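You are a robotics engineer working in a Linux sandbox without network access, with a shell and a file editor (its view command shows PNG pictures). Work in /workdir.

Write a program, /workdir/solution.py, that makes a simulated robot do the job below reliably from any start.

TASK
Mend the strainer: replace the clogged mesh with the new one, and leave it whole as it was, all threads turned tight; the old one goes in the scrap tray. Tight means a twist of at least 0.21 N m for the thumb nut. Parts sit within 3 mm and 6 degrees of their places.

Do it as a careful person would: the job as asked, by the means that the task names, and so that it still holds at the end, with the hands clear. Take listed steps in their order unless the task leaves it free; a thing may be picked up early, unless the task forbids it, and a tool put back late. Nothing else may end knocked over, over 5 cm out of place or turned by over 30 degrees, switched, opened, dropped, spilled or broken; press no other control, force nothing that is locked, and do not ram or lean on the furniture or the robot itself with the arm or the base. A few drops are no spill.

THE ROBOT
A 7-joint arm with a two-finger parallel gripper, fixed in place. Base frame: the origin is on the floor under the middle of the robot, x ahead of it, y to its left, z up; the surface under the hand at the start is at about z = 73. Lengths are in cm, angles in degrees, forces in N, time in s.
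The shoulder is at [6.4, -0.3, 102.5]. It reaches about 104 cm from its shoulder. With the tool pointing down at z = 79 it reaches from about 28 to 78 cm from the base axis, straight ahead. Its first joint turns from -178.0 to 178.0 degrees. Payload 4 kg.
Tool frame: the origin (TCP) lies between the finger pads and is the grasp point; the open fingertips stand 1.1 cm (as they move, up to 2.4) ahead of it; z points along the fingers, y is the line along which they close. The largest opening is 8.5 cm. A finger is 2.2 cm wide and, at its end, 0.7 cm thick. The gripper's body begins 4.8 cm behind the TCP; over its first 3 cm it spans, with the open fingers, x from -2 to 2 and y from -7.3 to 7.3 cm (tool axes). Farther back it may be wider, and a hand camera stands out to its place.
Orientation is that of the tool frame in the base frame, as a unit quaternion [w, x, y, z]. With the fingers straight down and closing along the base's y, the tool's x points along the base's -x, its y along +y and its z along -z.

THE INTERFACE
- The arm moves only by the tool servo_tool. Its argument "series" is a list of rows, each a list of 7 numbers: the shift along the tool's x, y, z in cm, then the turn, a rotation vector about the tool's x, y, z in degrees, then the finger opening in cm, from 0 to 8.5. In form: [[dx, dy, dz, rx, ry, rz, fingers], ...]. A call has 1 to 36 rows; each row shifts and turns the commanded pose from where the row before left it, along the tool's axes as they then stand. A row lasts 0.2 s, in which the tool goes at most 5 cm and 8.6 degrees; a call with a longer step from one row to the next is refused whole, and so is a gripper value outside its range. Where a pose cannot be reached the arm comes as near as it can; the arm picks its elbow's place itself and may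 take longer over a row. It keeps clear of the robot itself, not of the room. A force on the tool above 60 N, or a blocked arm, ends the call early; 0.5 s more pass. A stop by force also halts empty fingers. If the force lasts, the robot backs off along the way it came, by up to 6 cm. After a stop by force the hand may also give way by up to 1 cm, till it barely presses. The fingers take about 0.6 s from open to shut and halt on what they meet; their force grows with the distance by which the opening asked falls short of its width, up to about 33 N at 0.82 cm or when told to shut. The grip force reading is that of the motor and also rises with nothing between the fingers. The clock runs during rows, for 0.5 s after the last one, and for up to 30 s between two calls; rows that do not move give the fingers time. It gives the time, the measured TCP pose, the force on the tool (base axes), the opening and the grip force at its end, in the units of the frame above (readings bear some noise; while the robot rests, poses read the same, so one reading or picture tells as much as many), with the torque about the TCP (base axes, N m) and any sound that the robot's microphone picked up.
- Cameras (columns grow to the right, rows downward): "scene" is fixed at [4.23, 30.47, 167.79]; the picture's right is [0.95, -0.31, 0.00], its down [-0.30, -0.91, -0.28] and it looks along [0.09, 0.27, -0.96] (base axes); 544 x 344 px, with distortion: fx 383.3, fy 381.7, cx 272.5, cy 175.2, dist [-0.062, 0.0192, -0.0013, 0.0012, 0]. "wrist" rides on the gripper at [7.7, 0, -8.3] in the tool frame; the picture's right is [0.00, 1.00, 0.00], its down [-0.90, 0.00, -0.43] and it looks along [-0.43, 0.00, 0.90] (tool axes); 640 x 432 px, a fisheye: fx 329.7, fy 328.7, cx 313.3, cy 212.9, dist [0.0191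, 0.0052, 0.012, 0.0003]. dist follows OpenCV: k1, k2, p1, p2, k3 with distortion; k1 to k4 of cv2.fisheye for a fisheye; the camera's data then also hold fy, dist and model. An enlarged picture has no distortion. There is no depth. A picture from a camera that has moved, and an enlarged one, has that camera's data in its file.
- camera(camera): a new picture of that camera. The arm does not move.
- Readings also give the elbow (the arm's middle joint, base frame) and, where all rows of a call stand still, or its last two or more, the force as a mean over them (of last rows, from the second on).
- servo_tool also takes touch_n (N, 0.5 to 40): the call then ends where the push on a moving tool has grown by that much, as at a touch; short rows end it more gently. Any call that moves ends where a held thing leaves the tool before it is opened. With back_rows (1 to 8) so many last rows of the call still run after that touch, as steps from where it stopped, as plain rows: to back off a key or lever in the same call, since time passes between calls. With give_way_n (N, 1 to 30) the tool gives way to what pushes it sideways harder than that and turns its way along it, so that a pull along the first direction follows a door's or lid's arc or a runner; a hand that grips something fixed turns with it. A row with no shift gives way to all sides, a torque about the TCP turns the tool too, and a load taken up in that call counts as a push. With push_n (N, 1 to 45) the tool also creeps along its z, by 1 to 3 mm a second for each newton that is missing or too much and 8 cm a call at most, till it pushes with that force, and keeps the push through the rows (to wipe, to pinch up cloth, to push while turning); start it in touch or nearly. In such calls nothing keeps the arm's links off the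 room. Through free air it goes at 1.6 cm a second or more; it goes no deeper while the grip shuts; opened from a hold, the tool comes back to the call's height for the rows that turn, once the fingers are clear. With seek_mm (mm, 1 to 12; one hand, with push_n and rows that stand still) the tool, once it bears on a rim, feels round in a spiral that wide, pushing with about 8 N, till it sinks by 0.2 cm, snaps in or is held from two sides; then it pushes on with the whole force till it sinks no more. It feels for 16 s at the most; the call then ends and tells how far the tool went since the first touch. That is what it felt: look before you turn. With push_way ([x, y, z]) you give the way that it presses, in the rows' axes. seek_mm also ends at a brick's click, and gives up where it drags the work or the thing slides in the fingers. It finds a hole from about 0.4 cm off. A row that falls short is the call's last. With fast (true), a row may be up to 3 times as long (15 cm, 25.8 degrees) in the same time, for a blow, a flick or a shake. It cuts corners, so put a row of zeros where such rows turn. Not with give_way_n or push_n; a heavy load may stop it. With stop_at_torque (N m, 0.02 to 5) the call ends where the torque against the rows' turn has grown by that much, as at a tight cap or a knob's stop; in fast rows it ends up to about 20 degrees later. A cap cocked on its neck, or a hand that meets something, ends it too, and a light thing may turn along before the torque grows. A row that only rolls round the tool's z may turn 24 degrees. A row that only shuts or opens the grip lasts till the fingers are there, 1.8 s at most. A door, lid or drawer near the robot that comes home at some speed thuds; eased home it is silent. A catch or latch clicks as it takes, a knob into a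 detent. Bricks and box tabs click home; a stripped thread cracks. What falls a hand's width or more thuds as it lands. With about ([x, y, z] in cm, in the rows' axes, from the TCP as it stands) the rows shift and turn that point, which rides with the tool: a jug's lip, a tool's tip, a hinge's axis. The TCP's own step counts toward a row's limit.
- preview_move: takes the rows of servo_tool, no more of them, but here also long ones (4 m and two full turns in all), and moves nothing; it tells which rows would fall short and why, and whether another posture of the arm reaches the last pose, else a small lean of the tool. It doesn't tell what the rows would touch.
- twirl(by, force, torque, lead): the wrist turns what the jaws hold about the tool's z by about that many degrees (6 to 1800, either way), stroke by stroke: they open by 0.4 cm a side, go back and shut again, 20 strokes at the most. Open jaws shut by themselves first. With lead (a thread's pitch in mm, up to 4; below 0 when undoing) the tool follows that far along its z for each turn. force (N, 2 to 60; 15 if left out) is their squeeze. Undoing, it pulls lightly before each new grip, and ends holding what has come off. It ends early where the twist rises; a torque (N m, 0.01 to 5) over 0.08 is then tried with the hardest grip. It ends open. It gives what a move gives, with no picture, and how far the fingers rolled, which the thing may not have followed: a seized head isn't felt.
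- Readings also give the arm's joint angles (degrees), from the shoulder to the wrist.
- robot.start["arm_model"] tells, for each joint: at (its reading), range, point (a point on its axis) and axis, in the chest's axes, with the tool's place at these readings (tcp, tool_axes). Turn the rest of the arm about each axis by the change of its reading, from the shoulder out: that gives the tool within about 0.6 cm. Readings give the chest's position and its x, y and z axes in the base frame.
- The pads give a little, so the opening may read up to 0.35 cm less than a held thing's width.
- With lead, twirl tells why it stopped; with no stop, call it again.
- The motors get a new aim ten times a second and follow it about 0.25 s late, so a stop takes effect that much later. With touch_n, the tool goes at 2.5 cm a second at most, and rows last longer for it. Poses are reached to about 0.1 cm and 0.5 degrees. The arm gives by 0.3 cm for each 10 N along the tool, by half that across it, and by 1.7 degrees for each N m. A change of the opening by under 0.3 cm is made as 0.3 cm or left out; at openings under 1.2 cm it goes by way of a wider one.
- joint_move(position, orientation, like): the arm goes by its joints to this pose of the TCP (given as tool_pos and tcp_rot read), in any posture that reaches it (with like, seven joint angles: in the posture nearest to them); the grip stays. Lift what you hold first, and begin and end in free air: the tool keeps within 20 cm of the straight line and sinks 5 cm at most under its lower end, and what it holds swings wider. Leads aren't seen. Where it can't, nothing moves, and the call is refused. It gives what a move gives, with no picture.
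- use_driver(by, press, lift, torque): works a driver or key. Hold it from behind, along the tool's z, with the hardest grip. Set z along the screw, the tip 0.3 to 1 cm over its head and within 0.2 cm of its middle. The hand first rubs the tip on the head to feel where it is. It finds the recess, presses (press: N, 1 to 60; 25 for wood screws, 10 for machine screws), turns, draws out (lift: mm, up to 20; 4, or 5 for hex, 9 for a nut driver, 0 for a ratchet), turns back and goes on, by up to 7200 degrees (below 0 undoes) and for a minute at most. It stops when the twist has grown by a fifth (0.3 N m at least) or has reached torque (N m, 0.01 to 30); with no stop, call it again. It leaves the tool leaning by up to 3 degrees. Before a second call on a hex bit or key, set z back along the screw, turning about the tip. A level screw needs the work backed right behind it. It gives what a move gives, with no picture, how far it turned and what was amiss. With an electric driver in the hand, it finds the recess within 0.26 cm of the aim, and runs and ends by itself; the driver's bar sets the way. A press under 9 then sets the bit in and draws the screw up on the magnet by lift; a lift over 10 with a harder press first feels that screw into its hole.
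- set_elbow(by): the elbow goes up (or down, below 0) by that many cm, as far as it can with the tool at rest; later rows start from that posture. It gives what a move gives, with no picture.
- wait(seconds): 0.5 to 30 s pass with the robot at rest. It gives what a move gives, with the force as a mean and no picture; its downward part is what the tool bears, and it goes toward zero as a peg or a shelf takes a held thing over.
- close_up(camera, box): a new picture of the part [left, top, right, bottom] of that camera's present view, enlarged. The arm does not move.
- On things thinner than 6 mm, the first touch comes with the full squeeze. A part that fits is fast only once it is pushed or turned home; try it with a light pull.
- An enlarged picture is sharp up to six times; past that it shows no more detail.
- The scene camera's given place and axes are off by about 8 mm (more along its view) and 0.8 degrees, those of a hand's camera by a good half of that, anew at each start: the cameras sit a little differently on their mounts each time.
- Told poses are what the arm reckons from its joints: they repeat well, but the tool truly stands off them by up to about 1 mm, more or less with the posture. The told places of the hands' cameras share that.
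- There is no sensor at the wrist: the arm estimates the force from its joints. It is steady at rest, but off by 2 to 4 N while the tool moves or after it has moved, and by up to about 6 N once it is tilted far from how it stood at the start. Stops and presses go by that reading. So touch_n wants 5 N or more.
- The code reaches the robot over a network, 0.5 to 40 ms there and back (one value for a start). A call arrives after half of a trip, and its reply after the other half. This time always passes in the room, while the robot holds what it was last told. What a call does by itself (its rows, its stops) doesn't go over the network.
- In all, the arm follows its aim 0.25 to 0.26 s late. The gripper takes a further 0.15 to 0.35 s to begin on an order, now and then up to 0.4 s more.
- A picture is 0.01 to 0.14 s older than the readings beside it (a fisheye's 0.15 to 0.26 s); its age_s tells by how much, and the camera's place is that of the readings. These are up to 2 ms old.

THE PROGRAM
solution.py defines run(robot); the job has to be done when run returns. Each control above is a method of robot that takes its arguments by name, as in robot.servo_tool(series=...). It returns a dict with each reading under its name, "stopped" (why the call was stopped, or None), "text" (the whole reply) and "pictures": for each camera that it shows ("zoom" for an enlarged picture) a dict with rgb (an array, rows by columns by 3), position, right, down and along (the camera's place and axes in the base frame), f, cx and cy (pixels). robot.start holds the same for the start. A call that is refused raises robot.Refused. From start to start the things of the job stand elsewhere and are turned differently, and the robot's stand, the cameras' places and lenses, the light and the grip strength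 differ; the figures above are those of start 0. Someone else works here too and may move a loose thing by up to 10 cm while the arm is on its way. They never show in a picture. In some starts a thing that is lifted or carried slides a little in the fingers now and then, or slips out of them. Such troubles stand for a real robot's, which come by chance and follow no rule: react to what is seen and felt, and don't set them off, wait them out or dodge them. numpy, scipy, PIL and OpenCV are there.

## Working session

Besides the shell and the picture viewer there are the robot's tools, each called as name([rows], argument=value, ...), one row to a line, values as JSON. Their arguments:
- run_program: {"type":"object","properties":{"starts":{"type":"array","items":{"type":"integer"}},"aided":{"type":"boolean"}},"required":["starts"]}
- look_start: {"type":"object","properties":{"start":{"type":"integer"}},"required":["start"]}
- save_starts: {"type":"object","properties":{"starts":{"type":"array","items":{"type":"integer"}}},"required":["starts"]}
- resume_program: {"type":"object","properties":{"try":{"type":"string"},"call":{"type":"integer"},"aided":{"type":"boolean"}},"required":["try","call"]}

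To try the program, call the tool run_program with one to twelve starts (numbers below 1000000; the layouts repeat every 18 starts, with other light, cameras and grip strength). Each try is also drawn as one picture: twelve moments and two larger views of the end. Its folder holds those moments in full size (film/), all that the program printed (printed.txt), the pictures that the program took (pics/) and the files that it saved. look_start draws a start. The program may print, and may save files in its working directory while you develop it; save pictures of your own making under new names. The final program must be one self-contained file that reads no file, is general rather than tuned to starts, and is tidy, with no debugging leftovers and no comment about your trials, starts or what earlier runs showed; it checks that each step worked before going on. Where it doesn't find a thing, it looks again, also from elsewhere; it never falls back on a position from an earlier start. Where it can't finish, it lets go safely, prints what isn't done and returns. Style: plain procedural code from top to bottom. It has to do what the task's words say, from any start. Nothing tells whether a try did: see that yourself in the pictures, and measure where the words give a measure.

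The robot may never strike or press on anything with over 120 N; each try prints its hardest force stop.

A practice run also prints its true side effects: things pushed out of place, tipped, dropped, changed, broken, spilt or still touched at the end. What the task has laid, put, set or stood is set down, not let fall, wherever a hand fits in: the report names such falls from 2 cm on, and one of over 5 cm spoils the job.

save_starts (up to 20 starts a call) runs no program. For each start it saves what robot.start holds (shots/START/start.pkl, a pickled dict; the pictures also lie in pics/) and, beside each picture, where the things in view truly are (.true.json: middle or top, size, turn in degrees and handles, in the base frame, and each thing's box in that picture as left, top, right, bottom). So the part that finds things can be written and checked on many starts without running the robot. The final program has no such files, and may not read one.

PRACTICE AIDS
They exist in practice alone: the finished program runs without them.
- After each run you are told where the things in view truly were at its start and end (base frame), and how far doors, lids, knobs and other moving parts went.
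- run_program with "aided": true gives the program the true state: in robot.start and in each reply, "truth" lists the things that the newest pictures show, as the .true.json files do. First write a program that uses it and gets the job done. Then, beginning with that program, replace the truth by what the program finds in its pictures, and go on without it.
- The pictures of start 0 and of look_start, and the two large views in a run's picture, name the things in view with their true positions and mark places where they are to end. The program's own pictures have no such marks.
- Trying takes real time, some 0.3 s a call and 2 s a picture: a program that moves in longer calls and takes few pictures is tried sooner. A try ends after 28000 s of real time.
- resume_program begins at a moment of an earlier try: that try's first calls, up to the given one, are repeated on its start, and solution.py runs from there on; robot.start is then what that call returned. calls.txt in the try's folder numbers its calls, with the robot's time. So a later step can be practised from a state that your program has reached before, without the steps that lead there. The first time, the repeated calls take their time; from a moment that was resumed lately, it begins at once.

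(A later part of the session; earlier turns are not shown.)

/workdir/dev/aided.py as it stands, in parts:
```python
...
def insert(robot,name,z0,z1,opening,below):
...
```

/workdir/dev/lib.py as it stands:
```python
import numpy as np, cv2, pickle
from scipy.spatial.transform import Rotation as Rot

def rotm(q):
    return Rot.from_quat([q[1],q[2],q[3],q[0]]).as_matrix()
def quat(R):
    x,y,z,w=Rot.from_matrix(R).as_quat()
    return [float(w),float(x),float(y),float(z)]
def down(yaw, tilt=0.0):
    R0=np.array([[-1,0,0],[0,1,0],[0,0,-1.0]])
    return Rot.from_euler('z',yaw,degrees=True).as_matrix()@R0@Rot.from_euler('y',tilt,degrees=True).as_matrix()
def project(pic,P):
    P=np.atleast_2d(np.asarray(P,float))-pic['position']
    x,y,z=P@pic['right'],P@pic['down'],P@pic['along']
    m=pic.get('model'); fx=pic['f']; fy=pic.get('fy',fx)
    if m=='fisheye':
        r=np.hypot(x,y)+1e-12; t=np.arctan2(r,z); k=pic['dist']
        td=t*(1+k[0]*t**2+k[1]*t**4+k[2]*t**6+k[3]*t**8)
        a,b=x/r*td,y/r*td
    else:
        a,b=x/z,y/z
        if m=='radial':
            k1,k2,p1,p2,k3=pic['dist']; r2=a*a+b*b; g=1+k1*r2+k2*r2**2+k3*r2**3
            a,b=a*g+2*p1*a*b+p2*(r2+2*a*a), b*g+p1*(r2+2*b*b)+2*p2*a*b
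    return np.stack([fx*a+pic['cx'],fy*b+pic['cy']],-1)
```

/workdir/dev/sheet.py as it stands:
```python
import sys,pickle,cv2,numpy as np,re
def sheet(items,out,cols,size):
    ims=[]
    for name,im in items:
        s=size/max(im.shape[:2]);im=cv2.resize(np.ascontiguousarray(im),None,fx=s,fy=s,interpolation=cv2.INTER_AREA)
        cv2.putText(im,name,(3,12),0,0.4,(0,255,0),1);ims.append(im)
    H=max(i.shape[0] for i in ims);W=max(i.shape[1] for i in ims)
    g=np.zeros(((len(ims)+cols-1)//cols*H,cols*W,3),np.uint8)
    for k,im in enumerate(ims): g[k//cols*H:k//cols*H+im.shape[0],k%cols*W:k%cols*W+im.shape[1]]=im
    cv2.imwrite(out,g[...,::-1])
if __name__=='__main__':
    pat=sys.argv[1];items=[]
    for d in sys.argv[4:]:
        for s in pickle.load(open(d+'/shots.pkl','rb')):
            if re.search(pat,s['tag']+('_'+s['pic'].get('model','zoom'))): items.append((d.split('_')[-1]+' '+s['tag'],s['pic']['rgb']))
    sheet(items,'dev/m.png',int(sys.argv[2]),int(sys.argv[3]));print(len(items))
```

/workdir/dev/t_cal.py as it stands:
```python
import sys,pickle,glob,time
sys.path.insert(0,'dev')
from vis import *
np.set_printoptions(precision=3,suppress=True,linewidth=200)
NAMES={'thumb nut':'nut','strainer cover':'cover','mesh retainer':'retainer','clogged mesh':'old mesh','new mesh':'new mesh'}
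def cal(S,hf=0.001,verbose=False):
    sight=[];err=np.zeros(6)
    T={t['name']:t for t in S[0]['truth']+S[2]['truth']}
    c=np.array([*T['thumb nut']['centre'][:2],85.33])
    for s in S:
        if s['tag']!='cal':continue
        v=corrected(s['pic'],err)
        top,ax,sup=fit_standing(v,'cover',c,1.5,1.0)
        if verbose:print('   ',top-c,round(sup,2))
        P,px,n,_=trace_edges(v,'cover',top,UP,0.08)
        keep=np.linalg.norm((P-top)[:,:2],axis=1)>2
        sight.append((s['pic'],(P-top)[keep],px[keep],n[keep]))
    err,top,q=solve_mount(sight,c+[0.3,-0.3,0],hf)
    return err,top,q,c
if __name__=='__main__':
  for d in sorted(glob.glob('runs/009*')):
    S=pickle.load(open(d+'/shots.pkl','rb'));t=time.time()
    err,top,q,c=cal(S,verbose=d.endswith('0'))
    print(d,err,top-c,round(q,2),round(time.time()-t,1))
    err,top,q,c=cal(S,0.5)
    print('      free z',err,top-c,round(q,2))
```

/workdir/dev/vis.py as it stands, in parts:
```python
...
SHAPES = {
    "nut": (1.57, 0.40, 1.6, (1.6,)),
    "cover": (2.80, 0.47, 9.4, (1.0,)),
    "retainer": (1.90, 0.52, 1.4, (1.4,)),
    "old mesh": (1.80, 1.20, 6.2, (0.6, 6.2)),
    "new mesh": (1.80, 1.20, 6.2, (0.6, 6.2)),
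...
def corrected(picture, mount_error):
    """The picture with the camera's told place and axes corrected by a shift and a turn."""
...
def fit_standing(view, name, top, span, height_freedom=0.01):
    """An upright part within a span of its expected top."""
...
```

```bash
cd /workdir && cat > dev/t_near4.py <<'E'
import sys,pickle,glob,time,collections,copy
sys.path.insert(0,'dev')
import vis
from vis import *
from t_cal import cal,NAMES
from t_near import draw,truth_top
from lib import rotm
vis.SHAPES.update({"cover": (2.8, 0.47, 9.4, (0.95,))})
for d in sorted(glob.glob('runs/009*')):
    S=pickle.load(open(d+'/shots.pkl','rb'))
    err,top,q,c=cal(S)
    out=[]
    for s in S:
        if s['tag'] not in('cal','high','near strainer cover','grip strainer cover','end','overview') or s['pic'].get('model')=='radial':continue
        v=corrected(s['pic'],err)
        t,a,sup=fit_standing(v,'cover',top,0.5,2.0)
        if sup>0.5: out.append('%s d%.0f dz%.2f s%.2f'%(s['tag'][:4],np.linalg.norm(t-v['eye']),t[2]-top[2],sup))
    print(d[-6:],' | '.join(out))
E
python dev/t_near4.py
```

```text
start0 over d30 dz0.05 s0.61 | high d22 dz-0.02 s0.77 | cal d22 dz0.12 s0.84 | high d21 dz-0.20 s0.68 | cal d21 dz0.05 s0.86 | cal d14 dz-0.02 s0.79 | cal d14 dz-0.01 s0.81 | cal d14 dz-0.02 s0.81 | high d21 dz-0.17 s0.69 | cal d21 dz0.01 s0.84
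start1 over d32 dz-0.23 s0.61 | high d24 dz-0.09 s0.66 | cal d24 dz0.10 s0.80 | high d23 dz-0.31 s0.74 | cal d23 dz0.05 s0.91 | cal d15 dz0.03 s0.89 | cal d15 dz-0.02 s0.89 | cal d15 dz-0.05 s0.91 | high d23 dz-0.26 s0.73 | cal d23 dz-0.04 s0.94 | near d15 dz-0.05 s0.90 | grip d11 dz-0.09 s0.90
start2 over d31 dz-0.14 s0.67 | high d23 dz-0.17 s0.71 | cal d23 dz0.03 s0.82 | high d22 dz-0.08 s0.66 | cal d22 dz0.05 s0.88 | cal d15 dz-0.02 s0.88 | cal d15 dz-0.02 s0.85 | cal d15 dz-0.03 s0.84 | high d22 dz-0.10 s0.70 | cal d22 dz0.02 s0.91 | near d14 dz-0.04 s0.92 | grip d11 dz-0.04 s0.85 | end d16 dz-0.01 s0.94
start3 over d30 dz-0.16 s0.63 | high d22 dz-0.10 s0.66 | cal d22 dz0.02 s0.84 | high d22 dz-0.17 s0.71 | cal d21 dz0.05 s0.84 | cal d14 dz-0.06 s0.74 | cal d14 dz0.01 s0.75 | cal d14 dz0.04 s0.74 | high d22 dz-0.15 s0.67 | cal d21 dz0.02 s0.84
start4 over d31 dz-0.10 s0.57 | high d23 dz-0.04 s0.63 | cal d23 dz0.09 s0.81 | high d22 dz-0.18 s0.69 | cal d22 dz0.05 s0.89 | cal d15 dz-0.04 s0.82 | cal d15 dz-0.05 s0.85 | cal d15 dz-0.02 s0.85 | high d22 dz-0.11 s0.68 | cal d22 dz0.02 s0.87 | near d14 dz-0.04 s0.90 | grip d11 dz-0.07 s0.88
start5 over d30 dz-0.09 s0.59 | high d23 dz-0.11 s0.67 | cal d23 dz0.05 s0.84 | high d22 dz-0.11 s0.59 | cal d22 dz0.01 s0.90 | cal d15 dz-0.02 s0.75 | cal d14 dz0.00 s0.76 | cal d15 dz-0.02 s0.76 | high d22 dz-0.10 s0.67 | cal d22 dz0.02 s0.85 | near d14 dz-0.04 s0.91 | grip d11 dz-0.09 s0.86 | end d16 dz-0.03 s0.83
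```

```bash
cd /workdir && grep -n -A1 'twirl' runs/009_start0/log.txt | cut -c1-260 | head -40; echo; cat runs/010_start0/printed.txt | cut -c1-260 | tail -40; python - <<'E'
import pickle
S=pickle.load(open('runs/009_start2/shots.pkl','rb'))
for s in S:
    if s['tag'].startswith('put') or s['tag']=='overview':
        print(s['tag'],[(t['name'],t.get('centre'),t.get('foot_top_z'),t.get('size')) for t in s['truth'] if t['name'] in s['tag'] or t['name'] in('leaflet',)])
d=pickle.load(open('shots/0/start.pkl','rb'));print(d['arm_model'])
E
```

```text
36:== twirl t 108.2 [7.01, 62.06, 88.27] F [0.4, -2.3, -0.2] gap 4.81 0.0 q7 157.9  {'fingers rolled': -810.0, 'strokes': 6}
37-       N[7.0,62.1,86.4]/89.0/0 C[7.0,62.1,80.7]/0.0/0 O[7.0,62.1,79.9]/0.0/0 M[0.7,54.4,76.1]/-81.0/0 T[25.0,58.4,73.4]/28.0/None
--
40:== twirl t 180.3 [7.03, 62.12, 88.49] F [-0.1, -0.7, -1.6] gap 4.81 0.1 q7 157.5  {'fingers rolled': -720.0, 'strokes': 5}
41-       N[7.0,62.1,86.7]/88.0/0 C[7.0,62.1,80.7]/0.0/0 O[7.0,62.1,79.9]/0.0/0 M[0.7,54.4,76.1]/-81.0/0 T[25.0,58.4,73.4]/28.0/None
--
44:== twirl t 253.6 [7.0, 62.11, 88.78] F [0.3, -0.9, 0.7] gap 4.81 0.0 q7 157.3  {'fingers rolled': -720.0, 'strokes': 5}
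45-       N[7.0,62.1,86.9]/88.0/0 C[7.0,62.1,80.7]/0.0/0 O[7.0,62.1,79.9]/0.0/0 M[0.7,54.4,76.1]/-81.0/0 T[25.0,58.4,73.4]/28.0/None
--
48:== twirl t 336.9 [6.98, 62.1, 89.03] F [0.9, -0.4, -0.8] gap 4.81 0.1 q7 -56.7  {'fingers rolled': -488.0, 'strokes': 8}
49-       N[7.0,62.1,86.9]/91.0/0 C[7.0,62.1,80.7]/0.0/0 O[7.0,62.1,79.9]/0.0/0 M[0.7,54.4,76.1]/-81.0/0 T[25.0,58.4,73.4]/28.0/None
--
52:== twirl t 413.3 [6.89, 62.04, 89.33] F [-0.5, -1.5, -0.1] gap 4.81 0.1 q7 -62.5  {'fingers rolled': -537.0, 'strokes': 8}
53-       N[7.0,62.1,86.9]/91.0/0 C[7.0,62.1,80.7]/0.0/0 O[7.0,62.1,79.9]/0.0/0 M[0.7,54.4,76.1]/-81.0/0 T[25.0,58.4,73.4]/28.0/None
--
56:== twirl t 492.9 [6.96, 62.12, 89.63] F [0.1, -0.5, 0.4] gap 4.81 0.1 q7 20.0  {'fingers rolled': -515.0, 'strokes': 9}
57-       N[7.0,62.1,86.9]/91.0/0 C[7.0,62.1,80.7]/0.0/0 O[7.0,62.1,79.9]/0.0/0 M[0.7,54.4,76.1]/-81.0/0 T[25.0,58.4,73.4]/28.0/None
--
60:== twirl t 565.5 [6.95, 62.1, 89.79] F [-1.1, -0.7, -0.8] gap 4.81 0.1 q7 -58.7  {'fingers rolled': -275.0, 'strokes': 7}
61-       N[7.0,62.1,86.9]/91.0/0 C[7.0,62.1,80.7]/0.0/0 O[7.0,62.1,79.9]/0.0/0 M[0.7,54.4,76.1]/-81.0/0 T[25.0,58.4,73.4]/28.0/None
--
64:== twirl t 568.8 [6.97, 62.23, 90.24] F [-0.7, -1.0, 0.1] gap 0.0 27.0 q7 -58.4 the grip shut on nothing {'fingers rolled': 0.0, 'strokes': 0}
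65-       N[7.0,62.1,86.9]/91.0/0 C[7.0,62.1,80.7]/0.0/0 O[7.0,62.1,79.9]/0.0/0 M[0.7,54.4,76.1]/-81.0/0 T[25.0,58.4,73.4]/28.0/None

start yaw 88.1 [6.95, 62.04, 88.75] lean 0.3 tz -0.02 F [0.0, -1.0, 0.5] gap 4.81 nut 88.0 86.9 0  
back yaw -72.0 [6.97, 62.17, 88.8] lean 0.1 tz -0.07 F [0.1, -0.9, -0.3] gap 4.81 nut 88.0 86.9 0  
grip yaw -71.6 [7.0, 62.12, 88.76] lean 0.1 tz 0.04 F [-0.3, -1.1, 0.6] gap 3.13 nut 89.0 86.9 0  
-10 yaw -62.3 [6.99, 62.08, 88.76] lean 0.3 tz -0.3 F [-0.8, -0.9, 0.1] gap 3.2 nut 91.0 86.9 0  
-10 yaw -52.1 [7.02, 62.06, 88.75] lean 0.3 tz -0.29 F [-0.6, -1.2, -0.2] gap 3.15 nut 91.0 86.9 0  
-10 yaw -42.6 [7.02, 62.05, 88.75] lean 0.2 tz -0.51 F [-0.3, -1.0, -0.7] gap 3.13 nut 91.0 86.9 0  
-10 yaw -32.5 [7.04, 62.05, 88.74] lean 0.1 tz -0.36 F [1.5, -1.5, 0.2] gap 3.2 nut 91.0 86.9 0  
-10 yaw -22.0 [6.95, 62.1, 88.75] lean 0.2 tz -0.27 F [-1.7, -0.6, -1.0] gap 3.15 nut 91.0 86.9 0  
-10 yaw -12.7 [7.16, 62.07, 88.77] lean 0.0 tz -0.46 F [3.1, 0.0, -0.3] gap 3.13 nut 91.0 86.9 0  
-10 yaw -2.3 [6.9, 62.1, 88.76] lean 0.3 tz -0.31 F [1.2, -0.1, 0.0] gap 3.2 nut 91.0 86.9 0  
-10 yaw 8.0 [6.89, 62.08, 88.76] lean 0.5 tz -0.25 F [-0.6, 0.0, -0.1] gap 3.15 nut 91.0 86.9 0  
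-10 yaw 17.2 [7.06, 62.09, 88.78] lean 0.1 tz -0.52 F [-0.1, -0.2, 0.3] gap 3.13 nut 91.0 86.9 0  
-10 yaw 27.5 [6.94, 62.09, 88.75] lean 0.1 tz -0.27 F [-0.9, -1.5, -1.3] gap 3.2 nut 91.0 86.9 0  
-10 yaw 37.9 [6.95, 62.09, 88.75] lean 0.3 tz -0.24 F [-0.1, -1.2, -0.1] gap 3.15 nut 91.0 86.9 0  
-10 yaw 47.1 [6.96, 62.09, 88.75] lean 0.1 tz -0.42 F [-0.7, -1.4, 1.1] gap 3.13 nut 91.0 86.9 0  
-10 yaw 57.7 [6.96, 62.08, 88.74] lean 0.1 tz -0.51 F [0.4, -1.2, 0.3] gap 3.2 nut 91.0 86.9 0  
-10 yaw 67.8 [6.96, 62.08, 88.74] lean 0.2 tz -0.17 F [-0.5, -1.4, -0.3] gap 3.15 nut 91.0 86.9 0  
up yaw 67.8 [6.97, 62.08, 88.75] lean 0.2 tz -0.02 F [-0.3, -1.6, 0.0] gap 3.15 nut 91.0 86.9 0  
up yaw 68.0 [6.99, 62.13, 88.94] lean 0.2 tz -0.05 F [-1.0, -0.5, -0.8] gap 3.15 nut 91.0 87.1 0  
up yaw 68.0 [6.99, 62.12, 88.98] lean 0.1 tz -0.05 F [-0.4, -1.1, -0.7] gap 3.15 nut 91.0 87.1 0  
up yaw 68.0 [7.0, 62.09, 89.08] lean 0.2 tz -0.07 F [-0.4, -1.7, -0.4] gap 3.15 nut 91.0 87.2 0  
up yaw 68.0 [7.02, 62.12, 89.18] lean 0.2 tz -0.06 F [-0.7, -1.7, -0.5] gap 3.15 nut 91.0 87.3 0  
up yaw 68.0 [7.02, 62.12, 89.19] lean 0.2 tz -0.06 F [-0.5, -1.8, -0.6] gap 3.15 nut 91.0 87.3 0  
up yaw 68.0 [6.99, 62.1, 89.28] lean 0.2 tz -0.05 F [-0.4, -1.9, -1.0] gap 3.15 nut 91.0 87.4 0  
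up yaw 68.0 [6.99, 62.1, 89.39] lean 0.2 tz -0.06 F [-0.7, -1.8, -0.9] gap 3.15 nut 91.0 87.5 0  
overview []
overview []
put thumb nut [('thumb nut', [41.1, -14.4, 73.8], [73.0, 74.6], [3.2, 3.2, 1.6]), ('leaflet', [85.5, -16.3, 86.3], [73.0, 99.5], [42.0, 19.3, 26.5])]
put strainer cover [('strainer cover', [51.2, 7.0, 77.7], [73.0, 82.3], [5.6, 5.6, 9.4]), ('leaflet', [85.5, -16.3, 86.3], [73.0, 99.5], [42.0, 19.3, 26.5])]
put mesh retainer [('mesh retainer', [35.7, -24.4, 73.7], [73.0, 74.4], [3.8, 3.8, 1.4])]
put clogged mesh [('clogged mesh', [53.3, -26.3, 76.5], [73.4, 79.6], [3.6, 3.6, 6.2]), ('leaflet', [85.5, -16.3, 86.3], [73.0, 99.5], [42.0, 19.3, 26.5])]
{'at': [51.97, 14.41, 2.62, 78.71, -0.62, 86.9, 130.62], 'range': [[-175.0, 175.0], [-126.0, 126.0], [-175.0, 175.0], [2.0, 145.0], [-175.0, 175.0], [-117.0, 117.0], [-175.0, 175.0]], 'point': [[6.0, 0.0, -12.84], [6.42, -0.33, 0.0], [10.15, 3.4, 20.38], [12.89, 7.94, 40.74], [25.96, 24.15, 39.61], [32.83, 32.2, 39.03], [32.82, 32.2, 22.29]], 'axis': [[0.0, 0.0, 1.0], [-0.7876, 0.6161, 0.0], [-0.1533, -0.196, -0.9685], [-0.7595, 0.6504, -0.0114], [-0.6499, -0.7581, 0.0543], [-0.7592, 0.6509, -0.0005], [-0.0003, 0.0005, 1.0]], 'slides': [False, False, False, False, False, False, False], 'tcp': [32.82, 32.19, 8.08], 'tool_axes': [[-1.0, -0.0003, -0.0003], [-0.0003, 1.0, -0.0005], [0.0003, -0.0005, -1.0]]}
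```

```bash
cd /workdir && grep -n -A1 'twirl\|seek' runs/009_start2/log.txt runs/009_start5/log.txt -h | cut -c1-250 | head -70; tail -22 runs/009_start2/log.txt | cut -c1-250
```

```text
36:== twirl t 95.7 [57.11, -12.07, 88.12] F [0.6, 0.0, -0.3] gap 4.72 0.1 q7 167.6  {'fingers rolled': -650.0, 'strokes': 5}
37-       N[57.1,-12.0,86.4]/-160.0/0 C[57.1,-12.0,80.7]/-90.0/0 O[57.1,-12.0,79.9]/-90.0/0 M[45.3,-3.4,76.1]/-23.0/0 T[53.2,-26.4,73.4]/-70.0/None
--
40:== twirl t 168.4 [57.12, -12.07, 88.31] F [-0.5, -1.0, -1.0] gap 4.67 0.0 q7 170.4  {'fingers rolled': -720.0, 'strokes': 5}
41-       N[57.1,-12.0,86.6]/-160.0/0 C[57.1,-12.0,80.7]/-90.0/0 O[57.1,-12.0,79.9]/-90.0/0 M[45.3,-3.4,76.1]/-23.0/0 T[53.2,-26.4,73.4]/-70.0/None
--
44:== twirl t 242.0 [57.12, -12.07, 88.58] F [0.2, -0.6, -1.4] gap 4.72 0.0 q7 171.2  {'fingers rolled': -720.0, 'strokes': 5}
45-       N[57.1,-12.0,86.9]/-160.0/0 C[57.1,-12.0,80.7]/-90.0/0 O[57.1,-12.0,79.9]/-90.0/0 M[45.3,-3.4,76.1]/-23.0/0 T[53.2,-26.4,73.4]/-70.0/None
--
48:== twirl t 262.0 [57.1, -12.04, 89.03] F [0.6, -1.8, -3.3] gap 3.08 36.0 q7 171.1 it has come off its thread and is still held {'fingers rolled': -180.0, 'strokes': 2}
49-       N[57.1,-11.9,87.4]/20.0/0 C[57.1,-12.0,80.7]/-90.0/0 O[57.1,-12.0,79.9]/-90.0/0 M[45.3,-3.4,76.1]/-23.0/0 T[53.2,-26.4,73.4]/-70.0/None
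--
276:== twirl t 497.1 [56.98, -11.61, 88.69] F [-0.4, -0.5, -0.9] gap 0.0 26.6 q7 -14.4 the grip shut on nothing {'heard': 'thud', 'fingers rolled': 290.0, 'strokes': 2}
277-       N[60.0,35.5,74.6]/99.0/90 C[57.1,-11.9,80.7]/-39.0/0 R[57.1,-11.9,83.7]/-21.0/0 O[53.3,-26.3,76.5]/-77.0/0 M[57.1,-11.9,79.9]/151.0/0 T[53.2,-26.4,73.4]/-70.0/None
--
36:== twirl t 107.5 [62.16, -7.0, 88.12] F [1.2, -2.7, 1.9] gap 4.77 0.0 q7 163.9  {'fingers rolled': -820.0, 'strokes': 6}
37-       N[62.1,-7.0,86.4]/10.0/0 C[62.1,-7.0,80.7]/-90.0/0 O[62.1,-7.0,79.9]/-90.0/0 M[68.3,-15.7,76.1]/34.0/0 T[63.6,-30.6,73.4]/-93.0/None
--
40:== twirl t 179.7 [62.07, -7.0, 88.37] F [-1.3, 0.3, 2.8] gap 4.77 0.0 q7 165.7  {'fingers rolled': -720.0, 'strokes': 5}
41-       N[62.1,-7.0,86.7]/10.0/0 C[62.1,-7.0,80.7]/-90.0/0 O[62.1,-7.0,79.9]/-90.0/0 M[68.3,-15.7,76.1]/34.0/0 T[63.6,-30.6,73.4]/-93.0/None
--
44:== twirl t 249.4 [62.09, -7.06, 89.25] F [-0.2, 1.3, -0.6] gap 3.15 36.3 q7 166.1 it has come off its thread and is still held {'fingers rolled': -720.0, 'strokes': 5}
45-       N[62.1,-7.0,87.4]/11.0/0 C[62.1,-7.0,80.7]/-90.0/0 O[62.1,-7.0,79.9]/-90.0/0 M[68.3,-15.7,76.1]/34.0/0 T[63.6,-30.6,73.4]/-93.0/None
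--
244:== seek t 443.9 [61.98, -7.13, 85.81] F [1.8, -0.5, 2.4] gap 5.57 37.4 q7 85.6 stopped in row 2: it sank and bears again, or is held from two sides; the commanded pose is now the measured one {'the tool went since the first touch': [-0.18, -0.04,
245-       N[49.5,-10.5,73.8]/55.0/0 C[62.0,-7.0,80.7]/-127.0/1 R[62.1,-7.1,83.7]/-100.0/0 O[63.7,-30.6,76.5]/-161.0/0 M[62.1,-7.0,79.9]/-21.0/0 T[63.6,-30.6,73.4]/-93.0/None
--
274:== twirl t 541.2 [62.16, -6.99, 88.37] F [2.7, 1.7, 1.0] gap 4.71 0.2 q7 -165.2  {'fingers rolled': 1000.0, 'strokes': 6}
275-       N[62.1,-7.0,86.6]/-4.0/0 C[62.1,-7.0,80.7]/-127.0/0 R[62.1,-7.1,83.7]/-100.0/0 O[63.7,-30.6,76.5]/-161.0/0 M[62.1,-7.0,79.9]/-21.0/0 T[63.6,-30.6,73.4]/-93.0/None
--
278:== twirl t 602.6 [62.13, -6.99, 88.17] F [-0.1, 0.1, -0.8] gap 4.64 0.1 q7 -165.6  {'fingers rolled': 720.0, 'strokes': 5}
279-       N[62.1,-7.0,86.3]/-3.0/0 C[62.1,-7.0,80.7]/-127.0/0 R[62.1,-7.1,83.7]/-100.0/0 O[63.7,-30.6,76.5]/-161.0/0 M[62.1,-7.0,79.9]/-21.0/0 T[63.6,-30.6,73.4]/-93.0/None
--
282:== twirl t 656.1 [62.1, -7.03, 88.07] F [1.1, -0.7, 0.6] gap 4.71 0.1 q7 -41.8 the twist at the wrist rose to the torque asked for {'fingers rolled': 450.0, 'strokes': 5}
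283-       N[62.1,-7.0,86.1]/-102.0/0 C[62.1,-7.0,80.7]/-127.0/0 R[62.1,-7.1,83.7]/-100.0/0 O[63.7,-30.6,76.5]/-161.0/0 M[62.1,-7.0,79.9]/-21.0/0 T[63.6,-30.6,73.4]/-93.0/None
       N[36.1,-20.1,73.8]/108.0/0 C[57.1,-11.9,80.7]/-41.0/0 R[57.1,-11.9,83.7]/-21.0/0 O[53.3,-26.3,76.5]/-77.0/0 M[57.1,-11.9,79.9]/151.0/0 T[53.2,-26.4,73.4]/-70.0/None
   zoom near thumb nut N[36.1,-20.1,73.8]/108.0/0 C[57.1,-11.9,80.7]/-41.0/0 R[57.1,-11.9,83.7]/-21.0/0 O[53.3,-26.3,76.5]/-77.0/0 M[57.1,-11.9,79.9]/151.0/0 T[53.2,-26.4,73.4]/-70.0/None
== go [ 36.1  -20.1   75.65] t 458.9 [36.13, -19.96, 75.64] F [-0.5, -0.3, -0.1] gap 5.48 0.0 q7 79.4  
       N[36.1,-20.1,73.8]/108.0/0 C[57.1,-11.9,80.7]/-41.0/0 R[57.1,-11.9,83.7]/-21.0/0 O[53.3,-26.3,76.5]/-77.0/0 M[57.1,-11.9,79.9]/151.0/0 T[53.2,-26.4,73.4]/-70.0/None
== grip t 460.4 [36.14, -19.97, 75.63] F [-1.1, 0.1, 0.2] gap 3.16 36.2 q7 79.4  
       N[36.0,-20.1,73.8]/108.0/0 C[57.1,-11.9,80.7]/-41.0/0 R[57.1,-11.9,83.7]/-21.0/0 O[53.3,-26.3,76.5]/-77.0/0 M[57.1,-11.9,79.9]/151.0/0 T[53.2,-26.4,73.4]/-70.0/None
   zoom grip thumb nut N[36.0,-20.1,73.8]/108.0/0 C[57.1,-11.9,80.7]/-41.0/0 R[57.1,-11.9,83.7]/-21.0/0 O[53.3,-26.3,76.5]/-77.0/0 M[57.1,-11.9,79.9]/151.0/0 T[53.2,-26.4,73.4]/-70.0/None
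== go [ 36.1 -20.1  91.5] t 464.6 [36.1, -19.94, 91.51] F [-0.5, -1.0, -3.2] gap 3.16 35.3 q7 85.0  
       N[36.0,-20.0,89.7]/108.0/0 C[57.1,-11.9,80.7]/-41.0/0 R[57.1,-11.9,83.7]/-21.0/0 O[53.3,-26.3,76.5]/-77.0/0 M[57.1,-11.9,79.9]/151.0/0 T[53.2,-26.4,73.4]/-70.0/None
   zoom held thumb nut N[36.0,-20.0,89.7]/108.0/0 C[57.1,-11.9,80.7]/-41.0/0 R[57.1,-11.9,83.7]/-21.0/0 O[53.3,-26.3,76.5]/-77.0/0 M[57.1,-11.9,79.9]/151.0/0 T[53.2,-26.4,73.4]/-70.0/None
== go [ 57.1 -12.   91.5] t 467.5 [57.05, -11.71, 91.48] F [-0.6, -1.8, -2.3] gap 3.16 36.0 q7 80.7  
       N[57.0,-11.8,89.6]/128.0/0 C[57.1,-11.9,80.7]/-41.0/0 R[57.1,-11.9,83.7]/-21.0/0 O[53.3,-26.3,76.5]/-77.0/0 M[57.1,-11.9,79.9]/151.0/0 T[53.2,-26.4,73.4]/-70.0/None
   zoom ins thumb nut N[57.0,-11.8,89.6]/128.0/0 C[57.1,-11.9,80.7]/-41.0/0 R[57.1,-11.9,83.7]/-21.0/0 O[53.3,-26.3,76.5]/-77.0/0 M[57.1,-11.9,79.9]/151.0/0 T[53.2,-26.4,73.4]/-70.0/None
== go [ 57.15 -11.91  89.6 ] t 469.1 [57.14, -11.68, 89.61] F [-0.8, -1.6, -0.1] gap 3.16 35.9 q7 80.3  
       N[57.1,-11.8,87.8]/128.0/0 C[57.1,-11.9,80.7]/-41.0/0 R[57.1,-11.9,83.7]/-21.0/0 O[53.3,-26.3,76.5]/-77.0/0 M[57.1,-11.9,79.9]/151.0/0 T[53.2,-26.4,73.4]/-70.0/None
== go [ 57.15 -11.91  88.1 ] t 472.0 [57.21, -11.6, 88.9] F [-0.5, 0.0, 0.0] gap 3.16 35.4 q7 80.0 stopped in row 12: the force on the tool changed by as much as was asked; the commanded pose now lies on the row's line, as far along as the tool got {
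       N[57.1,-11.7,87.1]/128.0/1 C[57.1,-11.9,80.7]/-41.0/0 R[57.1,-11.9,83.7]/-21.0/0 O[53.3,-26.3,76.5]/-77.0/0 M[57.1,-11.9,79.9]/151.0/0 T[53.2,-26.4,73.4]/-70.0/None
== twirl t 497.1 [56.98, -11.61, 88.69] F [-0.4, -0.5, -0.9] gap 0.0 26.6 q7 -14.4 the grip shut on nothing {'heard': 'thud', 'fingers rolled': 290.0, 'strokes': 2}
       N[60.0,35.5,74.6]/99.0/90 C[57.1,-11.9,80.7]/-39.0/0 R[57.1,-11.9,83.7]/-21.0/0 O[53.3,-26.3,76.5]/-77.0/0 M[57.1,-11.9,79.9]/151.0/0 T[53.2,-26.4,73.4]/-70.0/None
== go [ 57.1 -12.   92. ] t 498.3 [57.08, -12.04, 92.06] F [-0.8, -2.3, -2.6] gap 5.04 0.1 q7 -14.3  
       N[60.0,35.5,74.6]/99.0/90 C[57.1,-11.9,80.7]/-39.0/0 R[57.1,-11.9,83.7]/-21.0/0 O[53.3,-26.3,76.5]/-77.0/0 M[57.1,-11.9,79.9]/151.0/0 T[53.2,-26.4,73.4]/-70.0/None
   zoom end N[60.0,35.5,74.6]/99.0/90 C[57.1,-11.9,80.7]/-39.0/0 R[57.1,-11.9,83.7]/-21.0/0 O[53.3,-26.3,76.5]/-77.0/0 M[57.1,-11.9,79.9]/151.0/0 T[53.2,-26.4,73.4]/-70.0/None
```

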